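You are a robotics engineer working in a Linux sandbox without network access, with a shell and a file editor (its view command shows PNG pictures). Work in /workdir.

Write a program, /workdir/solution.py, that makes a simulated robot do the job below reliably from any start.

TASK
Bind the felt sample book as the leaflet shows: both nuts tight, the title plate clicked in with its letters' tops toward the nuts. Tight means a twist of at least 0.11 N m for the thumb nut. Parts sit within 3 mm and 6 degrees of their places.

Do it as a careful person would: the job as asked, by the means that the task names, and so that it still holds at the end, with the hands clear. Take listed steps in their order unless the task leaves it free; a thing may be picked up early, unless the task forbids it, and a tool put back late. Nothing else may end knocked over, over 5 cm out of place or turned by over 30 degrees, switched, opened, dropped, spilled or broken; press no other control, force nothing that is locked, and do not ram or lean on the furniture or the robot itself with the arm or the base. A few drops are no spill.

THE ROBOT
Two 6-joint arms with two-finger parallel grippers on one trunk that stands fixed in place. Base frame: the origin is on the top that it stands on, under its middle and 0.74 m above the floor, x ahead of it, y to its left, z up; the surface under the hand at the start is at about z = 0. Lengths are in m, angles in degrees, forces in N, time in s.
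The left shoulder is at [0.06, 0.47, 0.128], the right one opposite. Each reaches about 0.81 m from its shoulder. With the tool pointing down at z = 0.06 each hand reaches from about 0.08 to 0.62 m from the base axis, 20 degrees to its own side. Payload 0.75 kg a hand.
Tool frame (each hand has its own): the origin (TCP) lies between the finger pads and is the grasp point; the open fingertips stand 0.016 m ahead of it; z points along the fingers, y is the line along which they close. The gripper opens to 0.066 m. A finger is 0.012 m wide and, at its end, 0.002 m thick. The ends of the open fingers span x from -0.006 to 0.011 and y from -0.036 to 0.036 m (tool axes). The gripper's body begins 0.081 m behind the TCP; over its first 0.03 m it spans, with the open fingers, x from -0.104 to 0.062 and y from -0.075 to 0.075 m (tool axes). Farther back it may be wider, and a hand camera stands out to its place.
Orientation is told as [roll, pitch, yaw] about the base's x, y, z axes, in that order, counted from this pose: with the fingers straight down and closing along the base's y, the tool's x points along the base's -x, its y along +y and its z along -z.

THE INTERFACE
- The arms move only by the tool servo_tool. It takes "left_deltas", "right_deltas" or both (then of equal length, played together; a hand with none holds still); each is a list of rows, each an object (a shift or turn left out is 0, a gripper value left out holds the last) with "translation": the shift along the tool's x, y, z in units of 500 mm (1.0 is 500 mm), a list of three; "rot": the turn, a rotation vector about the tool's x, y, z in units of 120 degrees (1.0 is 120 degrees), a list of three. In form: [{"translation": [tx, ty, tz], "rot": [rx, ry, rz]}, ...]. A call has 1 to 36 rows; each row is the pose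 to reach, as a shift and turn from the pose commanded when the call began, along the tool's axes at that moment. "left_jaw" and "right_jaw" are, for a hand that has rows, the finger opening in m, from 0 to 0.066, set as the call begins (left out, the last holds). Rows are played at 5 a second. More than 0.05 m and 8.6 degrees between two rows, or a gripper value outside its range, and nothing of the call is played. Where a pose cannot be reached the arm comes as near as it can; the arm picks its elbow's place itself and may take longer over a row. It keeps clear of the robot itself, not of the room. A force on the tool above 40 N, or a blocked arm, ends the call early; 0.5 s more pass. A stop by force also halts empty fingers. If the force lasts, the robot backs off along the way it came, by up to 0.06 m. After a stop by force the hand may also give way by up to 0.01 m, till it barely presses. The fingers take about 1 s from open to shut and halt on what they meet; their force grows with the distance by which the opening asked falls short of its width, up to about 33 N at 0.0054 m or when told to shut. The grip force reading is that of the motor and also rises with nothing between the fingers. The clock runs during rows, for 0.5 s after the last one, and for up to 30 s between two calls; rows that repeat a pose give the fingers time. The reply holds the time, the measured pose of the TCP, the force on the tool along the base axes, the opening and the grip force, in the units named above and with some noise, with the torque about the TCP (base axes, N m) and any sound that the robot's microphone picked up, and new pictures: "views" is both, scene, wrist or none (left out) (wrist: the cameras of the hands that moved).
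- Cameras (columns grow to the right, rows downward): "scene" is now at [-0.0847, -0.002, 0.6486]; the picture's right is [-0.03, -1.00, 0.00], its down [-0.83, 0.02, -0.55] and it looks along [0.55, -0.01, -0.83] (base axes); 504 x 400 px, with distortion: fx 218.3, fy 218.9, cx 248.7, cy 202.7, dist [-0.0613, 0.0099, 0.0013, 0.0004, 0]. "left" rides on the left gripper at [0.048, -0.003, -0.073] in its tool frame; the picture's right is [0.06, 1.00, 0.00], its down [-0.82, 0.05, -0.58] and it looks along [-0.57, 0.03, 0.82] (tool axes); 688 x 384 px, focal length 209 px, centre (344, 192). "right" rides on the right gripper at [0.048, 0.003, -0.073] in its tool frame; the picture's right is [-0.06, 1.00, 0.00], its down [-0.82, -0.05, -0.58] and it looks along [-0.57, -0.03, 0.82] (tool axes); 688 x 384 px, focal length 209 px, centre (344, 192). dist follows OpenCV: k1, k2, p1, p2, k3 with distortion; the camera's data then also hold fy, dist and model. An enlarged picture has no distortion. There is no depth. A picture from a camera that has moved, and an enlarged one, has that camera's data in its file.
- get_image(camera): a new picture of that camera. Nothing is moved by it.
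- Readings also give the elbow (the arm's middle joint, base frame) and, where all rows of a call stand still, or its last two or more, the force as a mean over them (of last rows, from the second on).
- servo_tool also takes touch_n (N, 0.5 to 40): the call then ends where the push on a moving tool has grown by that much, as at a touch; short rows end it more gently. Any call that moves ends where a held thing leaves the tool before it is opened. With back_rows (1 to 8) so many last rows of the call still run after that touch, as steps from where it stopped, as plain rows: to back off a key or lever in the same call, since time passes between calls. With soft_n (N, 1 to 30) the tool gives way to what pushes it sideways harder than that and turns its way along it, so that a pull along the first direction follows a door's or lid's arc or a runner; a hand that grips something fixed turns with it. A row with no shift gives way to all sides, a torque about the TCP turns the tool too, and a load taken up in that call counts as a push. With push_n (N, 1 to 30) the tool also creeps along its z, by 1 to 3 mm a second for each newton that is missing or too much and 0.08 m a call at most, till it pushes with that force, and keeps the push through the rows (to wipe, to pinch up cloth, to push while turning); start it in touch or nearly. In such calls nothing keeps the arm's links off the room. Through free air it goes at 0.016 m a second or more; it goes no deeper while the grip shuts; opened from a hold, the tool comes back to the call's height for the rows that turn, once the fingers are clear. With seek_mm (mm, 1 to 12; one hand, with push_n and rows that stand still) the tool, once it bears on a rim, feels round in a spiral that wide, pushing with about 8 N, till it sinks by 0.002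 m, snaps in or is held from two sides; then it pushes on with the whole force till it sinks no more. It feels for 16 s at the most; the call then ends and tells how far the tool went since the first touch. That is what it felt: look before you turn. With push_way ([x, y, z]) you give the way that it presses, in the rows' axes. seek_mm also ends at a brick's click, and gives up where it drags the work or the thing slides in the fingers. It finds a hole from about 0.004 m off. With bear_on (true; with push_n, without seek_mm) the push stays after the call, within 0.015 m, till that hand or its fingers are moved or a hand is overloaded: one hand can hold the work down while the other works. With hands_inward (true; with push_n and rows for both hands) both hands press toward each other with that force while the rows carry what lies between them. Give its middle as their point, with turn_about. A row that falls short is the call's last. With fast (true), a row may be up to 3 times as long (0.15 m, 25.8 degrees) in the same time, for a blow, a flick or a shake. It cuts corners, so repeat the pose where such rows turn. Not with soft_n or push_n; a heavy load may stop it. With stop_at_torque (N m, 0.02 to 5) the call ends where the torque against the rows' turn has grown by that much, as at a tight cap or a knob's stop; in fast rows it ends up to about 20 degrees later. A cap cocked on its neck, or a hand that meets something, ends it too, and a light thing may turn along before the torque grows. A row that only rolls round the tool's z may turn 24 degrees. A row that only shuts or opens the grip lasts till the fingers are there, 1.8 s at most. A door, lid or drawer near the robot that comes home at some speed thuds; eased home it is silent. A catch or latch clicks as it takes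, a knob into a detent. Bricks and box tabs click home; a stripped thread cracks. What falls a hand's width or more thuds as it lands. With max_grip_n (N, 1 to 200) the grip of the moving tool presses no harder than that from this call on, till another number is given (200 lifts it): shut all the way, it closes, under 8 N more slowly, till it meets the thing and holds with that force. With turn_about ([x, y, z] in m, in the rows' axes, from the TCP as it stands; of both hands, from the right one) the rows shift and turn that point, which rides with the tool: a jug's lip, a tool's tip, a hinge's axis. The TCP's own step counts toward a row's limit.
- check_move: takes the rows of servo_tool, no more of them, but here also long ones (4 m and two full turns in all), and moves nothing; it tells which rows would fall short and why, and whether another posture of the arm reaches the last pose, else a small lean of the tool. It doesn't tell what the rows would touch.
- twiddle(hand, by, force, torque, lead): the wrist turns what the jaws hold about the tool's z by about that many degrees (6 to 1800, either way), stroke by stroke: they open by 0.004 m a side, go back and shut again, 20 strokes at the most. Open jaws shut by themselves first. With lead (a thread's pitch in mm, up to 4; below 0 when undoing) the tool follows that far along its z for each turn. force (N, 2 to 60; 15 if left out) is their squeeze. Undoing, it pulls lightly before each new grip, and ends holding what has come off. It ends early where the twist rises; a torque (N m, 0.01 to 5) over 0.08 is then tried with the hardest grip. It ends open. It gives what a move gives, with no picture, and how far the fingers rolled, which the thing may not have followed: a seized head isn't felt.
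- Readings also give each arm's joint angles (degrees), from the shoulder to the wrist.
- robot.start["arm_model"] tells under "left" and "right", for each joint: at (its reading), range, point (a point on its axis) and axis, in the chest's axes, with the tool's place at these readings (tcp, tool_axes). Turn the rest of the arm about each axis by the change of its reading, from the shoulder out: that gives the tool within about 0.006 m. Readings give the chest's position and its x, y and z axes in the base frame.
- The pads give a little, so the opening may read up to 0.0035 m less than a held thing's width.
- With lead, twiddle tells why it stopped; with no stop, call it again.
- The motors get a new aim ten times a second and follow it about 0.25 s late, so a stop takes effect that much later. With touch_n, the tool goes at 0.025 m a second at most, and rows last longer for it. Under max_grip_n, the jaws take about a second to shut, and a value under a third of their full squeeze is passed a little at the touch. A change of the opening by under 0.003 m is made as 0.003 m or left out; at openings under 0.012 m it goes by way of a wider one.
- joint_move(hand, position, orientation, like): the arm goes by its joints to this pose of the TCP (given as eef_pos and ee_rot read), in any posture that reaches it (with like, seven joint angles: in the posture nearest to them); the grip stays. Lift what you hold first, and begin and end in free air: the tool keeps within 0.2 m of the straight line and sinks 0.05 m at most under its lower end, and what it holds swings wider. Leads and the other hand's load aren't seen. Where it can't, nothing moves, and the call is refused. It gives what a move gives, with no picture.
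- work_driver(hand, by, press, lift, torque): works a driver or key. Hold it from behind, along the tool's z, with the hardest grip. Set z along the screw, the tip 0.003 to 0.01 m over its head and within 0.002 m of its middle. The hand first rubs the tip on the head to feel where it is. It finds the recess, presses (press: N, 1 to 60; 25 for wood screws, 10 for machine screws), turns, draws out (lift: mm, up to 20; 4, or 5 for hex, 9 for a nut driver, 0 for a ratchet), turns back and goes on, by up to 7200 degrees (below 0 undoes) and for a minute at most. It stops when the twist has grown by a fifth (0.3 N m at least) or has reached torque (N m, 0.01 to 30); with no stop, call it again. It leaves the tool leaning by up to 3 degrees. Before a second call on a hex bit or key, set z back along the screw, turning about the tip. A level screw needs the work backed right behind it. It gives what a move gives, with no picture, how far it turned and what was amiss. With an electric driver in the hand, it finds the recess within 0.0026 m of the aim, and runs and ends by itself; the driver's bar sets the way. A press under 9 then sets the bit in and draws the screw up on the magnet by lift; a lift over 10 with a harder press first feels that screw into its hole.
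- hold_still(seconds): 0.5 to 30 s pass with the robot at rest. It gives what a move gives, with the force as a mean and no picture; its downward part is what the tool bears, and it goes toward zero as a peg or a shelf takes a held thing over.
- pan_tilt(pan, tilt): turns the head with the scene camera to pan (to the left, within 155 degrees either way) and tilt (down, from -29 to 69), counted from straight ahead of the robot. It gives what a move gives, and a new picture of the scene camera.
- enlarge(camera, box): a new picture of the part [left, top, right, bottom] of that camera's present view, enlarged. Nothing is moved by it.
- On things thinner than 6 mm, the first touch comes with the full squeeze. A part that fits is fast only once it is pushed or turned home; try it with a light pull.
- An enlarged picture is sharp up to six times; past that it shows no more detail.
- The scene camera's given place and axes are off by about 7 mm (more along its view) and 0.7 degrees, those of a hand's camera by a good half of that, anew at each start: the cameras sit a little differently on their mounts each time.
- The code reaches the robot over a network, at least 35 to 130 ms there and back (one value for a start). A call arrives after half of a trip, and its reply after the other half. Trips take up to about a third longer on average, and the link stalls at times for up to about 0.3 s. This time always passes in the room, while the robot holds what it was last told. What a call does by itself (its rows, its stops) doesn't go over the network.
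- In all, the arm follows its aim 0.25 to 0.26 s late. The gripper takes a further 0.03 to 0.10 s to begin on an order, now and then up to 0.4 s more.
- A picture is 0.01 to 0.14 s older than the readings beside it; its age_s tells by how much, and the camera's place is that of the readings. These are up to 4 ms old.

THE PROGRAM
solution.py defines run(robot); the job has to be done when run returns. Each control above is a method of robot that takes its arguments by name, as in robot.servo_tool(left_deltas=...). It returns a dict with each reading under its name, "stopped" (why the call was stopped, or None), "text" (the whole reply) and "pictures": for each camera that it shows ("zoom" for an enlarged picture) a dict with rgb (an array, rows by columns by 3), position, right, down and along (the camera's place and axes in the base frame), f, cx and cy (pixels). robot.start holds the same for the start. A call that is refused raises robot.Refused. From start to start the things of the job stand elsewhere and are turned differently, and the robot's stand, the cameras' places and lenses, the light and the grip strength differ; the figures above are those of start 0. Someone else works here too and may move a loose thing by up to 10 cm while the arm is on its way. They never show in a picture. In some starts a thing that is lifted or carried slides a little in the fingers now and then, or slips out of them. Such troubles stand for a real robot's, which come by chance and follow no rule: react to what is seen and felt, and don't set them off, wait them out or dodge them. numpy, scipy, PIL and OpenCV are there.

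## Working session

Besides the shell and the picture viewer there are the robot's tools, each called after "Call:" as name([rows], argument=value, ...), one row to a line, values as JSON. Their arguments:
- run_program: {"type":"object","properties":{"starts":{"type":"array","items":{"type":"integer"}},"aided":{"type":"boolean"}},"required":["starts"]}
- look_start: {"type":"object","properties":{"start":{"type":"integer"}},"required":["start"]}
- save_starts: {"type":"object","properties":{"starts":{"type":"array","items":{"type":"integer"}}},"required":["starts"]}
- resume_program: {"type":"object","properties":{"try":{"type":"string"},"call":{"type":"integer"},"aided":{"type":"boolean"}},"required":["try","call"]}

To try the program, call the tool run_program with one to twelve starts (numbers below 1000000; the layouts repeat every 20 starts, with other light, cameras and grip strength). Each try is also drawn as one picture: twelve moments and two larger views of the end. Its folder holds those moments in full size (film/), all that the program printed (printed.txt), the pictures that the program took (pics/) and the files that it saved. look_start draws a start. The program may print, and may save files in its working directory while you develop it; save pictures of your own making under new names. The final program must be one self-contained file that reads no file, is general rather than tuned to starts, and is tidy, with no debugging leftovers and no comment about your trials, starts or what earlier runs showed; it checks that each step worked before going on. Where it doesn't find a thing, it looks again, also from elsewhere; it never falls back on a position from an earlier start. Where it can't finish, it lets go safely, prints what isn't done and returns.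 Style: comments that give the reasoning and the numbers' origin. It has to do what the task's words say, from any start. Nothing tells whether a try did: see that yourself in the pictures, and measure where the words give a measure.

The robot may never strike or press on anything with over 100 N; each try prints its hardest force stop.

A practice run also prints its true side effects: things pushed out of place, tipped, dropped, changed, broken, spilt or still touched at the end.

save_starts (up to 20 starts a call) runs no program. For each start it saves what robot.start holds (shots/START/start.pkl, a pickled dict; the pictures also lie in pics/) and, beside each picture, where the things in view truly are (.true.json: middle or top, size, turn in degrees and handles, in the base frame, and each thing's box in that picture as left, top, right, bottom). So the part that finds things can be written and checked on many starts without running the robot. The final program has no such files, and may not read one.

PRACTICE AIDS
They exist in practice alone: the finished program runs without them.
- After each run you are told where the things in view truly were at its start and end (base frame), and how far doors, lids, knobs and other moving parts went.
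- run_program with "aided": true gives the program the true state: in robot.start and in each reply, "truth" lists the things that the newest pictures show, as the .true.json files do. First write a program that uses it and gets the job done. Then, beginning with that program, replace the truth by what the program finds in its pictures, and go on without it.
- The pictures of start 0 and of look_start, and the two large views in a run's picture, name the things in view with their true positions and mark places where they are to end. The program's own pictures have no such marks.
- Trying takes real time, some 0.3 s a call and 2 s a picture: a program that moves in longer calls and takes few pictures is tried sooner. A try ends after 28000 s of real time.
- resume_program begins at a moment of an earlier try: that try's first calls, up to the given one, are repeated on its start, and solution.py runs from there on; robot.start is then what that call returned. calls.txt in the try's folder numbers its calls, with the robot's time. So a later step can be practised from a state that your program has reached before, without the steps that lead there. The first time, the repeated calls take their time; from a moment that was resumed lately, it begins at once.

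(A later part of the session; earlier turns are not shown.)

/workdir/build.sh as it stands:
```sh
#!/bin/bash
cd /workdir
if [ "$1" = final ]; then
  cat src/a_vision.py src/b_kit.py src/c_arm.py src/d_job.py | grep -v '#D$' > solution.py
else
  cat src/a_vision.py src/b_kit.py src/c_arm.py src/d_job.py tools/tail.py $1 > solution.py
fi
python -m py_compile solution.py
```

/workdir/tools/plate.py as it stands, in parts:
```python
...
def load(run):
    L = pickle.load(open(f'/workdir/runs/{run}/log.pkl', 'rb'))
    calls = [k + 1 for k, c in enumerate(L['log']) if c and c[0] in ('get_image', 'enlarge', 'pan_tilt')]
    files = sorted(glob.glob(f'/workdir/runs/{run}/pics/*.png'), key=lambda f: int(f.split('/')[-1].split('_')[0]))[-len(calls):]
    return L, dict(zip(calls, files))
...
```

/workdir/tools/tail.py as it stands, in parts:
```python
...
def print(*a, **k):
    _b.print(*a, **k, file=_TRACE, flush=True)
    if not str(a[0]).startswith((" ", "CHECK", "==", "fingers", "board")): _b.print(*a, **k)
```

```bash
cd /workdir; f=runs/078_start260/trace.txt; n=$(grep -n "== red leaf" $f | cut -d: -f1); sed -n "$n,+125p" $f | cut -c1-190
```

```text
== red leaf
  look 30 call 191 left blur 1.0 met 0.95 of 505 back cover:1/1 thumb nut:8/14 thumb nut:14/17
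  shut 0.0508 [ -17.27   -4.61    1.04 1000.  ]
  look 31 call 197 left blur 1.2 met 0.92 of 769 back cover:15/16 red leaf:198/240 thumb nut:83/92 thumb nut:0/0
  look 32 call 199 left blur 0.5 met 0.90 of 646 back cover:12/16 red leaf:173/212 thumb nut:73/83 thumb nut:0/0
   back moved [-0.09 -0.    0.   -0.01 -0.01 -0.05] grip [-0.02 -0.03 -0.04 -0.07  0.02  0.03]
   beside [-23.62  -3.07   8.18  -0.07   0.    -0.1 ] [0.3, -2.2, 0.2]
   aligned [-0.11 -0.37  1.93  0.21  0.21 -0.  ] [2.4, -3.0, 0.4]
   engaged [-0.85  1.41 -6.7   1.18  0.68 -0.02] [-1.4, 0.9, -0.9]
  look 33 call 214 left blur 0.6 met 0.93 of 593 back cover:7/8 red leaf:172/203 thumb nut:83/86 thumb nut:0/0
   back moved [ 0.09 -0.14  0.   -0.    0.    0.1 ] grip [-0.2  -0.01  0.13  0.03 -0.49 -0.04]
   seen [-0.82 -0.02 -6.68  0.73  0.73 -0.03] [-1.4, 0.9, -0.9]
   centred [ 0.45  0.3  -6.17 -0.1   1.09  0.16] [0.7, 0.0, -0.1]
   ledge [  0.26   0.39 -10.72   0.25   1.28   0.14] [0.0, 1.7, 0.3]
   ledge [  0.26   0.38 -10.83   0.25   1.29   0.1 ] [-2.5, 4.3, 0.7]
  look 34 call 227 left blur 0.4 met 0.92 of 599 back cover:11/13 red leaf:172/204 thumb nut:88/91 thumb nut:0/0
   back moved [ 0.09 -0.69  0.02  0.01  0.   -0.07] grip [-0.01 -0.01 -0.04 -0.03 -0.   -0.01]
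   centred [ 0.5   0.57 -7.49 -0.46  1.43  0.34] [1.9, -0.9, 0.6]
   ledge [ 0.71  0.92 -9.9  -0.31  1.65  0.29] [-2.4, 6.4, 2.0]
   ledge [  0.61   1.02 -10.71  -0.25   1.69   0.29] [-1.7, 6.8, 0.4]
  look 35 call 242 left blur 0.4 met 0.93 of 595 back cover:10/11 red leaf:172/207 thumb nut:89/92 thumb nut:0/0
   back moved [ 0.12  0.17  0.01 -0.01  0.   -0.06] grip [ 0.56  0.03 -0.36 -0.11  0.05 -0.07]
   centred [ 0.48  0.43 -7.53 -0.57  1.47  0.07] [0.3, 3.3, -1.6]
   ledge [  0.7    1.41 -11.01  -0.19   1.73   0.27] [-2.1, 6.2, 1.6]
   ledge [  0.59   1.22 -10.56  -0.14   1.82   0.22] [-0.5, 7.0, 2.0]
  look 36 call 254 left blur 0.3 met 0.93 of 578 back cover:9/10 red leaf:167/200 thumb nut:89/91 thumb nut:0/0
   back moved [ 0.25 -0.59  0.01  0.01  0.    0.03] grip [-0.09  0.01 -0.07 -0.1   1.34 -0.04]
   centred [ 0.61  0.48 -7.32 -0.04  2.25  0.22] [0.3, 4.9, 1.3]
   ledge [ 0.77  0.94 -9.18  0.21  2.41  0.18] [-1.3, 8.7, 3.6]
   ledge [ 0.78  0.87 -9.2   0.31  2.46  0.16] [-2.5, 9.6, 3.8]
  look 37 call 269 left blur 0.4 met 0.92 of 583 back cover:10/12 red leaf:164/198 thumb nut:93/97 thumb nut:0/0
   back moved [ 0.1  -0.77  0.01  0.01  0.   -0.25] grip [ 0.21 -0.01 -0.16 -0.22  1.17 -0.13]
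   centred [ 0.57  1.25 -7.23  0.98  2.09  0.53] [2.2, 2.2, 1.1]
   ledge [ 0.33  1.82 -8.86  1.2   2.21  0.52] [-0.3, 8.0, 2.1]
   ledge [ 0.31  1.94 -9.41  1.27  2.34  0.48] [-3.4, 12.1, 1.1]
  look 38 call 287 left blur 0.3 met 0.93 of 577 back cover:9/11 red leaf:162/194 thumb nut:92/94 thumb nut:0/0
   back moved [ 0.12 -0.06  0.    0.    0.    0.04] grip [ 0.16 -0.03 -0.13 -0.06  0.18 -0.06]
   centred [ 0.43  0.93 -6.47  0.97  1.97  0.47] [0.8, 3.6, -0.2]
   ledge [ 0.33  1.85 -9.55  1.5   2.05  0.37] [-2.1, 8.6, 3.4]
   ledge [ 0.42  1.79 -9.77  1.6   2.13  0.36] [-4.4, 10.8, 3.4]
  look 39 call 302 left blur 0.3 met 0.93 of 573 back cover:10/12 red leaf:159/192 thumb nut:90/92 thumb nut:0/0
   back moved [ 0.1   0.04  0.   -0.    0.   -0.05] grip [ 0.02  0.01 -0.1  -0.18 -0.06 -0.1 ]
   centred [ 0.28  0.87 -7.31  1.    1.84  0.55] [1.5, 2.8, 1.5]
   ledge [ 0.24  1.73 -9.68  1.32  2.04  0.5 ] [-3.4, 12.4, 2.5]
   ledge [ 0.33  1.66 -9.68  1.32  2.05  0.5 ] [0.0, 6.9, 5.9]
  look 40 call 320 left blur 0.3 met 0.93 of 580 back cover:9/10 red leaf:162/193 thumb nut:96/98 thumb nut:0/0
   back moved [-0.07 -0.05  0.    0.   -0.    0.05] grip [ 0.08  0.01 -0.26 -0.33  0.18  0.03]
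   centred [ 0.49  0.89 -6.91  1.06  1.65  0.4 ] [1.6, 2.2, 2.0]
   ledge [ 0.75  1.9  -9.35  1.38  1.81  0.5 ] [-1.9, 7.6, 4.8]
   ledge [ 0.73  1.94 -9.38  1.47  1.89  0.49] [-0.6, 6.1, 5.7]
  look 41 call 333 left blur 0.3 met 0.92 of 586 back cover:9/10 red leaf:162/195 thumb nut:94/99 thumb nut:0/0
   back moved [ 0.1  -0.59  0.01  0.01  0.   -0.11] grip [ 0.03  0.   -0.33 -0.34  0.43  0.04]
   centred [ 0.61  1.82 -7.78  1.52  1.36  0.53] [0.1, 6.1, 2.0]
   ledge [ 0.7   2.12 -9.6   1.79  1.45  0.23] [-2.2, 10.1, 4.9]
   ledge [ 0.7   2.14 -9.61  1.78  1.47  0.28] [-0.9, 8.6, 6.6]
  look 42 call 351 left blur 0.3 met 0.93 of 584 back cover:12/13 red leaf:164/194 thumb nut:97/99 thumb nut:0/0
   back moved [ 0.09  0.52 -0.   -0.01  0.    0.1 ] grip [ 0.19 -0.01 -0.47 -0.59 -0.36 -0.19]
   centred [-0.2   0.88 -7.16  0.9   1.04  0.53] [2.6, 3.5, 0.8]
   ledge [-0.14  1.73 -9.54  1.17  1.23  0.45] [-2.8, 10.2, 5.4]
   ledge [-0.16  1.73 -9.56  1.15  1.27  0.46] [-1.6, 10.9, 4.4]
  look 43 call 368 left blur 0.3 met 0.93 of 570 back cover:9/10 red leaf:160/193 thumb nut:96/98 thumb nut:0/0
   back moved [-0.32 -0.08  0.    0.   -0.    0.  ] grip [ 0.13 -0.02 -0.29 -0.34  0.31  0.05]
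red leaf: it catches on the posts
  look 44 call 377 left blur 1.2 met 0.86 of 424 back cover:48/49 thumb nut:26/29 thumb nut:22/23
  candidate [456.17 175.22  20.  ]
  look 45 call 379 left blur 0.9 met 0.88 of 417 back cover:13/13 thumb nut:19/30 thumb nut:0/0
  ways [(190, 0), (188, 0), (186, 0), (186, 0), (179, 0), (178, 0), (178, 0), (178, 0)] [474.   175.35  20.08]
  look 46 call 381 left blur 1.6 met 0.80 of 697 back cover:63/107 thumb nut:56/58 thumb nut:68/73
  look 47 call 382 left blur 0.7 met 0.93 of 749 back cover:82/112 thumb nut:57/57 thumb nut:68/73
  look 48 call 383 left blur 0.6 met 0.94 of 745 back cover:89/112 thumb nut:59/60 thumb nut:69/71
  nest [True, True] [ 0.7  -0.87  0.    0.    0.    0.  ]
  look 49 call 385 left blur 1.0 met 0.93 of 545 back cover:0/0 thumb nut:7/14 thumb nut:13/19
  shut 0.0508 [ -18.42   -3.8     0.16 1000.  ]
  look 50 call 392 left blur 1.0 met 0.90 of 676 back cover:18/19 red leaf:189/231 thumb nut:74/88 thumb nut:0/0
   back moved [ 0.26 -0.04  0.01 -0.01 -0.   -0.11] grip [ 0.69 -0.42 -0.11 -0.01 -0.07 -0.15]
   beside [-24.54  -1.55   6.79   0.25   0.18   0.18] [-0.7, -0.3, -1.8]
   aligned [ 0.04 -0.15  1.3   0.32  0.2  -0.  ] [0.6, -0.7, -0.6]
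   engaged [-0.69  1.71 -6.26  1.23  0.68  0.  ] [-1.9, 2.7, -2.5]
  look 51 call 409 left blur 0.6 met 0.92 of 601 back cover:8/8 red leaf:183/219 thumb nut:79/85 thumb nut:0/0
   back moved [ 0.03 -0.18  0.01 -0.    0.    0.03] grip [-0.27 -0.01  0.11  0.05 -0.43 -0.03]
   seen [-1.03  0.36 -6.12  0.9   0.75  0.  ] [-1.9, 2.7, -2.5]
   centred [ 0.49  0.19 -5.77  0.32  0.42  0.14] [0.3, -0.6, -0.6]
   ledge [  0.42   0.46 -10.73   0.68   0.6   -0.2 ] [-1.0, 1.7, 0.7]
   ledge [  0.48   0.38 -10.89   0.65   0.69  -0.12] [-3.0, 4.3, 0.7]
  look 52 call 421 left blur 0.4 met 0.92 of 618 back cover:12/13 red leaf:188/219 thumb nut:85/91 thumb nut:0/0
   back moved [ 0.32 -0.16  0.01 -0.    0.   -0.16] grip [ 0.11  0.   -0.07 -0.13 -0.48  0.02]
   centred [ 0.41  0.08 -7.   -0.58  0.86  0.18] [0.7, 0.7, -0.8]
   ledge [  0.65   0.37 -10.45  -0.3    1.     0.23] [-1.0, 2.1, 2.8]
   ledge [  0.74   0.36 -10.86  -0.29   1.01   0.19] [-0.9, 2.6, 2.9]
  look 53 call 433 left blur 0.4 met 0.92 of 612 back cover:13/13 red leaf:180/212 thumb nut:92/94 thumb nut:0/0
   back moved [ 0.04 -0.22  0.01 -0.01  0.    0.01] grip [ 0.21 -0.04 -0.16 -0.01  0.3  -0.  ]
   centred [-0.04  0.46 -7.19 -0.38  0.99  0.35] [1.3, -1.1, 0.3]
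   ledge [ -0.98   1.13 -14.73   0.25   1.38   0.03] [1.6, -1.2, 0.2]
  look 54 call 446 left blur 0.6 met 0.98 of 666 back cover:18/19 thumb nut:87/87 thumb nut:0/0
  lies True 0.99 [ 0.41 -0.19  0.45 -0.   -0.25  0.05]
CHECKPOINT 446 red leaf
== spacer 3
  look 55 call 448 left blur 1.1 met 0.89 of 280 back cover:0/0 thumb nut:4/5 thumb nut:1/8
  shut 0.0148 [   0.96   -3.32    1.17 1000.  ]
  look 56 call 454 left blur 1.2 met 0.97 of 551 back cover:12/13 spacer 3:125/129 thumb nut:88/91 thumb nut:0/0
  look 57 call 456 left blur 0.6 met 0.96 of 568 back cover:10/12 spacer 3:119/137 thumb nut:98/100 thumb nut:0/0
   back moved [ 0.09 -0.    0.02 -0.   -0.02  0.06] grip [ 0.04 -0.01 -0.09  0.16  0.05 -0.02]
   beside [-13.13  -2.04   5.51   0.32   0.14   0.07] [1.2, -1.5, -1.1]
   aligned [ 0.21 -0.56  1.96  0.06  0.26  0.07] [-0.2, 0.1, -0.5]
   engaged [-0.23  0.57 -5.62  0.82  0.62  0.06] [2.6, -4.3, 0.1]
  look 58 call 464 left blur 0.7 met 0.97 of 556 back cover:12/12 spacer 3:103/115 thumb nut:107/108 thumb nut:0/0
   back moved [-0.09 -0.11 -0.01 -0.03 -0.03  0.15] grip [-0.3   0.2   1.69 -0.06 -1.13  0.18]
   seen [-0.23 -1.19 -6.94 -0.24  0.57 -0.21] [2.6, -4.3, 0.1]
   centred [ 0.57 -0.06 -5.78 -0.51  0.44 -0.11] [3.6, -4.7, 2.1]
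   ledge [ -0.35   1.07 -14.3    0.22   0.99  -0.09] [0.2, 1.2, -0.6]
  look 59 call 474 left blur 0.8 met 0.94 of 638 back cover:40/64 thumb nut:84/86 thumb nut:0/0
  lies True 1.00 [-0.13  0.07  0.08  0.02 -0.02  0.2 ]
CHECKPOINT 474 spacer 3
== yellow leaf
  look 60 call 477 right blur 1.2 met 0.90 of 651 back cover:11/12 thumb nut:1/8 thumb nut:0/0
  shut 0.0508 [ -18.74    4.04    0.29 1000.  ]
  look 61 call 487 right blur 1.4 met 0.91 of 667 back cover:15/18 yellow leaf:227/256 thumb nut:39/49 thumb nut:5/5
  look 62 call 489 right blur 0.5 met 0.91 of 562 back cover:12/15 yellow leaf:191/213 thumb nut:33/38 thumb nut:0/0
   back moved [-0.03  0.07 -0.01 -0.01 -0.01 -0.  ] grip [ 0.06  0.02 -0.1   0.08  0.   -0.02]
   beside [-21.27   1.57   8.39   0.04  -0.41  -0.11] [1.7, 4.5, 0.9]
   aligned [ 0.34  0.32  2.32 -0.15  0.05 -0.29] [1.0, 0.2, -0.5]
   engaged [-0.6  -0.52 -5.36 -0.87  0.47  0.05] [-1.2, -1.2, -0.7]
  look 63 call 497 right blur 0.6 met 0.92 of 498 back cover:7/8 yellow leaf:190/208 thumb nut:7/11 thumb nut:0/0
   back moved [ 0.14  0.06  0.   -0.    0.   -0.09] grip [ 0.12 -0.02  0.03 -0.1  -0.1   0.05]
   seen [-0.36 -1.14 -5.41 -0.82  0.53  0.1 ] [-1.2, -1.2, -0.7]
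   centred [ 0.11  1.11 -4.96 -0.26  0.38 -0.  ] [1.0, 2.2, 0.7]
```

```bash
cd /workdir; echo "setbacks in 063/071/078:"; cat runs/063_*/printed.txt runs/071_*/printed.txt runs/078_*/printed.txt | grep -E "^[a-z].*: " | sed -E 's/stopped in row [0-9]+ \((left|right) hand\)//; s/; the commanded.*//; s/spacer [0-9]/spacer/; s/[a-z]+ leaf/leaf/' | cut -c1-90 | sort | uniq -c | sort -rn
echo "ledge tries per cover:"; for f in runs/063_*/trace.txt runs/078_*/trace.txt; do awk '/^== front cover/{a=1} /^== thumb nut/{a=0} a&&/centred/{n++} END{printf "%d ", n}' $f; done; echo
echo "ledge tries for all other pages:"; for f in runs/063_*/trace.txt runs/078_*/trace.txt; do awk '/^== green/{a=1} /^== front cover/{a=0} a&&/centred/{n++} END{printf "%d ", n}' $f; done; echo
python - <<'E'
import pickle, glob, collections
c = collections.Counter()
for f in sorted(glob.glob('/workdir/runs/078_*/log.pkl')):
    L = pickle.load(open(f, 'rb'))
    for e in L['log']:
        if e:
            for x in e:
                if isinstance(x, dict) and x.get('heard'): c[x['heard']] += 1
print(c)
E
grep -h "stroke nut" runs/078_start2{53,57,60,62}/trace.txt | awk '{print $NF, $(NF-1), $(NF-2), $3}' | grep -E "^0\.(1[6-9]|[2-9])" | head -40; grep -h "lies" runs/078_*/trace.txt | awk '{print $2}' | sort | uniq -c
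```

```text
setbacks in 063/071/078:
     10 thumb nut: it lay tipped and has been turned
      8 title plate: it is not where it was
      5 leaf: : the held thing left the tool
      4 title plate: the fingers missed it
      3 spacer: : the held thing left the tool
      3 leaf: it lay badly and has been moved
      2 title plate: it is not in the fingers as it should be
      2 thumb nut: it does not lie in its seat
      1 title plate: it lay badly and has been moved
      1 thumb nut: the fingers missed it
      1 thumb nut: the book has left its nest
      1 thumb nut: it is not where it was
      1 thumb nut: it is not in the fingers as it should be
      1 thumb nut: : the held thing left the tool
      1 thumb nut: : the force on the tool passed its limit at 43 N (the readings are from after t
      1 spacer: the book is not where it was
      1 spacer: it lay badly and has been moved
      1 spacer: : the force on the tool passed its limit at 40 N (the readings are from after the 
      1 leaf: the book is not where it was
      1 leaf: no grip reaches it
      1 leaf: it catches on the posts
      1 front cover: it catches on the posts
      1 front cover: : the held thing left the tool
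ledge tries per cover:
1 1 1 11 3 1 1 1 1 1 1 1 
ledge tries for all other pages:
10 11 12 16 12 11 25 13 10 11 10 11 
Counter({'snap': 12})
0.18] 0.16 0.07 -7.5
0.18] 0.17 0.11 -7.1
0.22] 0.03 [0.11 -7.8
0.25] 0.17 -0.03 -7.6
0.22] 0.15 0.12 -7.2
0.22] 0.06 0.04 -7.9
0.26] [0.15 0.016 -8.3
0.17] 0.11 0.09 -8.5
0.28] [0.03 0.0158 -8.6
0.18] 0.16 0.12 -8.0
0.31] [0.06 0.0158 -8.8
      4 False
    177 Trueawk: fatal: cannot open file `runs/063_*/trace.txt' for reading: No such file or directory
awk: fatal: cannot open file `runs/063_*/trace.txt' for reading: No such file or directory
```

View /workdir/runs/078_start257/film.png

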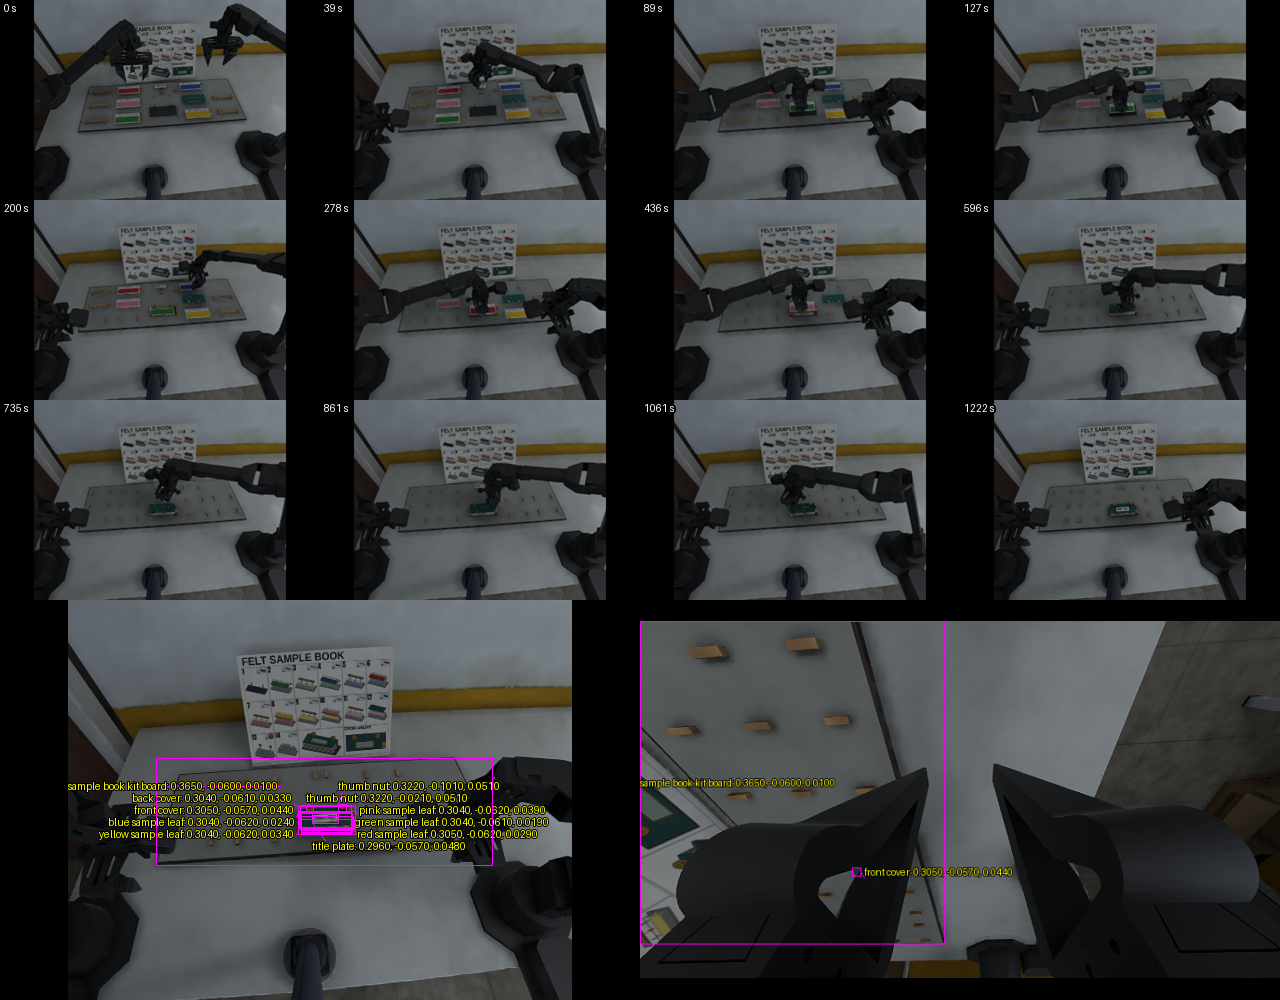

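```bash
cd /workdir; for s in 255 257; do f=runs/078_start$s/trace.txt; n=$(grep -n "== title plate" $f | cut -d: -f1); sed -n "$n,+14p" $f | cut -c1-190; echo; done; echo "first two looks at the plate in each try:"; for f in runs/078_*/trace.txt; do grep -A3 "== title plate" $f | grep look | awk '{printf "%s met %s of %s | ", $5, $9, $11}'; echo; done; grep -H -B2 "lies False" runs/078_*/trace.txt | cut -c1-200
```

```text
== title plate
  look 112 call 773 left blur 3.0 met 0.69 of 298 back cover:0/0 thumb nut:0/0 thumb nut:0/0
title plate: it is not where it was
  look 113 call 779 left blur 0.9 met 0.88 of 305 back cover:10/10 thumb nut:44/51 thumb nut:0/0
  candidate [419.67  33.41  20.  ]
  look 114 call 781 left blur 1.4 met 0.86 of 273 back cover:0/0 thumb nut:0/0 thumb nut:0/0
  ways [(119, 6), (118, 0), (115, 0), (115, 0), (110, 5), (108, 7), (107, 4), (107, 0)] [416.65  36.87  23.57]
  look 115 call 783 left blur 2.7 met 0.86 of 286 back cover:0/0 thumb nut:0/0 thumb nut:0/0
  ways [(236, 0), (233, 0), (231, 0), (230, 0), (225, 0), (223, 0), (222, 1), (221, 0)] [417.11  36.86  21.38]
  look 116 call 785 left blur 1.4 met 0.87 of 671 back cover:29/57 thumb nut:40/55 thumb nut:63/88
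  look 117 call 787 left blur 2.9 met 0.86 of 298 back cover:0/0 thumb nut:0/0 thumb nut:0/0
  ink 0.47342017 0.83595324
  look 118 call 789 left blur 0.9 met 0.91 of 232 back cover:0/0 thumb nut:0/0 thumb nut:0/0
  shut 0.0191 [  -0.14   -3.74    3.5  1000.  ]
  look 119 call 798 left blur 1.3 met 0.90 of 508 back cover:0/0 title plate:69/78 thumb nut:0/0 thumb nut:85/123

== title plate
  look 135 call 893 right blur 2.5 met 0.78 of 303 back cover:0/0 thumb nut:0/0 thumb nut:0/0
title plate: it is not where it was
  look 136 call 899 right blur 0.8 met 0.91 of 265 back cover:0/0 thumb nut:0/0 thumb nut:20/20
  candidate [467.43 -65.75  20.  ]
  look 137 call 901 right blur 1.5 met 0.87 of 274 back cover:0/0 thumb nut:0/0 thumb nut:0/0
  ways [(150, 2), (146, 2), (136, 0), (134, 0), (132, 1), (132, 1), (132, 1), (131, 1)] [466.34 -67.98  19.51]
  look 138 call 903 right blur 2.7 met 0.88 of 296 back cover:0/0 thumb nut:0/0 thumb nut:0/0
  ways [(258, 0), (255, 0), (251, 0), (248, 0), (248, 0), (248, 0), (247, 0), (246, 0)] [466.44 -67.59  19.88]
  look 139 call 905 right blur 1.5 met 0.90 of 594 back cover:8/10 thumb nut:68/93 thumb nut:48/58
  look 140 call 907 right blur 2.6 met 0.93 of 287 back cover:0/0 thumb nut:0/0 thumb nut:0/0
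  ink 0.46956295 1.1871406
  look 141 call 909 right blur 0.9 met 0.96 of 246 back cover:0/0 thumb nut:0/0 thumb nut:0/0
  shut 0.0187 [   0.31    3.32    3.94 1000.  ]
  look 142 call 915 right blur 1.4 met 0.89 of 511 back cover:0/0 title plate:62/67 thumb nut:91/135 thumb nut:0/0

first two looks at the plate in each try:
right met 0.93 of 289 | right met 0.93 of 235 | 
left met 0.69 of 298 | left met 0.88 of 305 | 
right met 0.95 of 288 | right met 0.93 of 236 | 
right met 0.78 of 303 | right met 0.91 of 265 | 
left met 0.92 of 282 | left met 0.89 of 239 | 
left met 0.86 of 307 | right met 0.86 of 207 | 
left met 0.94 of 290 | right met 0.91 of 248 | 
right met 0.90 of 291 | right met 0.93 of 228 | 
right met 0.95 of 284 | right met 0.90 of 235 | 
right met 0.91 of 299 | right met 0.93 of 214 | 
left met 0.87 of 288 | left met 0.92 of 228 | 
right met 0.96 of 295 | right met 0.95 of 225 | 
runs/078_start253/trace.txt-  look 49 call 286 right blur 0.9 met 0.83 of 672 back cover:33/51 thumb nut:21/31 thumb nut:74/77
runs/078_start253/trace.txt-  look 50 call 287 right blur 0.5 met 0.87 of 682 back cover:59/68 thumb nut:21/31 thumb nut:74/77
runs/078_start253/trace.txt:  lies False 1.00 [-0.63 -0.15 -0.22 -0.05 -0.08 -0.01]
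--
runs/078_start260/trace.txt-  look 134 call 987 right blur 0.6 met 0.84 of 518 back cover:0/0 thumb nut:3/3 thumb nut:71/90
runs/078_start260/trace.txt-  look 135 call 988 right blur 0.4 met 0.84 of 533 back cover:0/0 thumb nut:6/6 thumb nut:71/89
runs/078_start260/trace.txt:  lies False 0.78 [ 0.02 -0.01  0.03  0.   -0.01 -0.02]
--
runs/078_start262/trace.txt-  look 71 call 393 right blur 0.9 met 0.80 of 547 back cover:23/24 thumb nut:9/96 thumb nut:82/82
runs/078_start262/trace.txt-  look 72 call 394 right blur 0.7 met 0.81 of 539 back cover:22/24 thumb nut:7/95 thumb nut:79/82
runs/078_start262/trace.txt:  lies False 0.26 [ 0.01  0.08  1.23 -0.2   0.06 -0.01]
--
runs/078_start262/trace.txt-  look 128 call 838 right blur 0.7 met 0.82 of 543 back cover:0/0 thumb nut:4/4 thumb nut:77/113
runs/078_start262/trace.txt-  look 129 call 839 right blur 0.4 met 0.81 of 540 back cover:0/0 thumb nut:2/4 thumb nut:78/113
runs/078_start262/trace.txt:  lies False 0.82 [-0.24 -0.01  0.06  0.   -0.04 -0.14]
```

```bash
cd /workdir; ./build.sh final; cp solution.py /tmp/final_v15.py; rm -rf /tmp/src_v15; cp -r src /tmp/src_v15; wc -l solution.py; awk 'length>120' solution.py; python tools/unused.py; grep -n "print(" solution.py; grep -n -i -E "open\(|pickle|truth|checkpoint|#D|trial|start [0-9]|runs?\b.*showed" solution.py; python -m pyflakes solution.py 2>/dev/null
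```

```text
1899 solution.py
def run 1881
local goals {'arm'}
1877:                print(f"{part.name}: {setback}")
1892:        print("The book is bound.")
1894:        print(f"Stopped: {setback}. Not done:", ", ".join(part.name for _, part in left) or "the whole book")
553:        trial = Thing(part.name, part.faceted, T, spread)
554:        edges, after = fit(view, others + [trial], [trial], coarse_levels(view.blur(trial)) + [(1.5, 3), (1, 3)])
556:        weighed.append((worth + 2 * edges.met.sum() - len(edges.met), trial.T,
812:# What lies between an arm's readings and the truth, as standard deviations: the arm's
```

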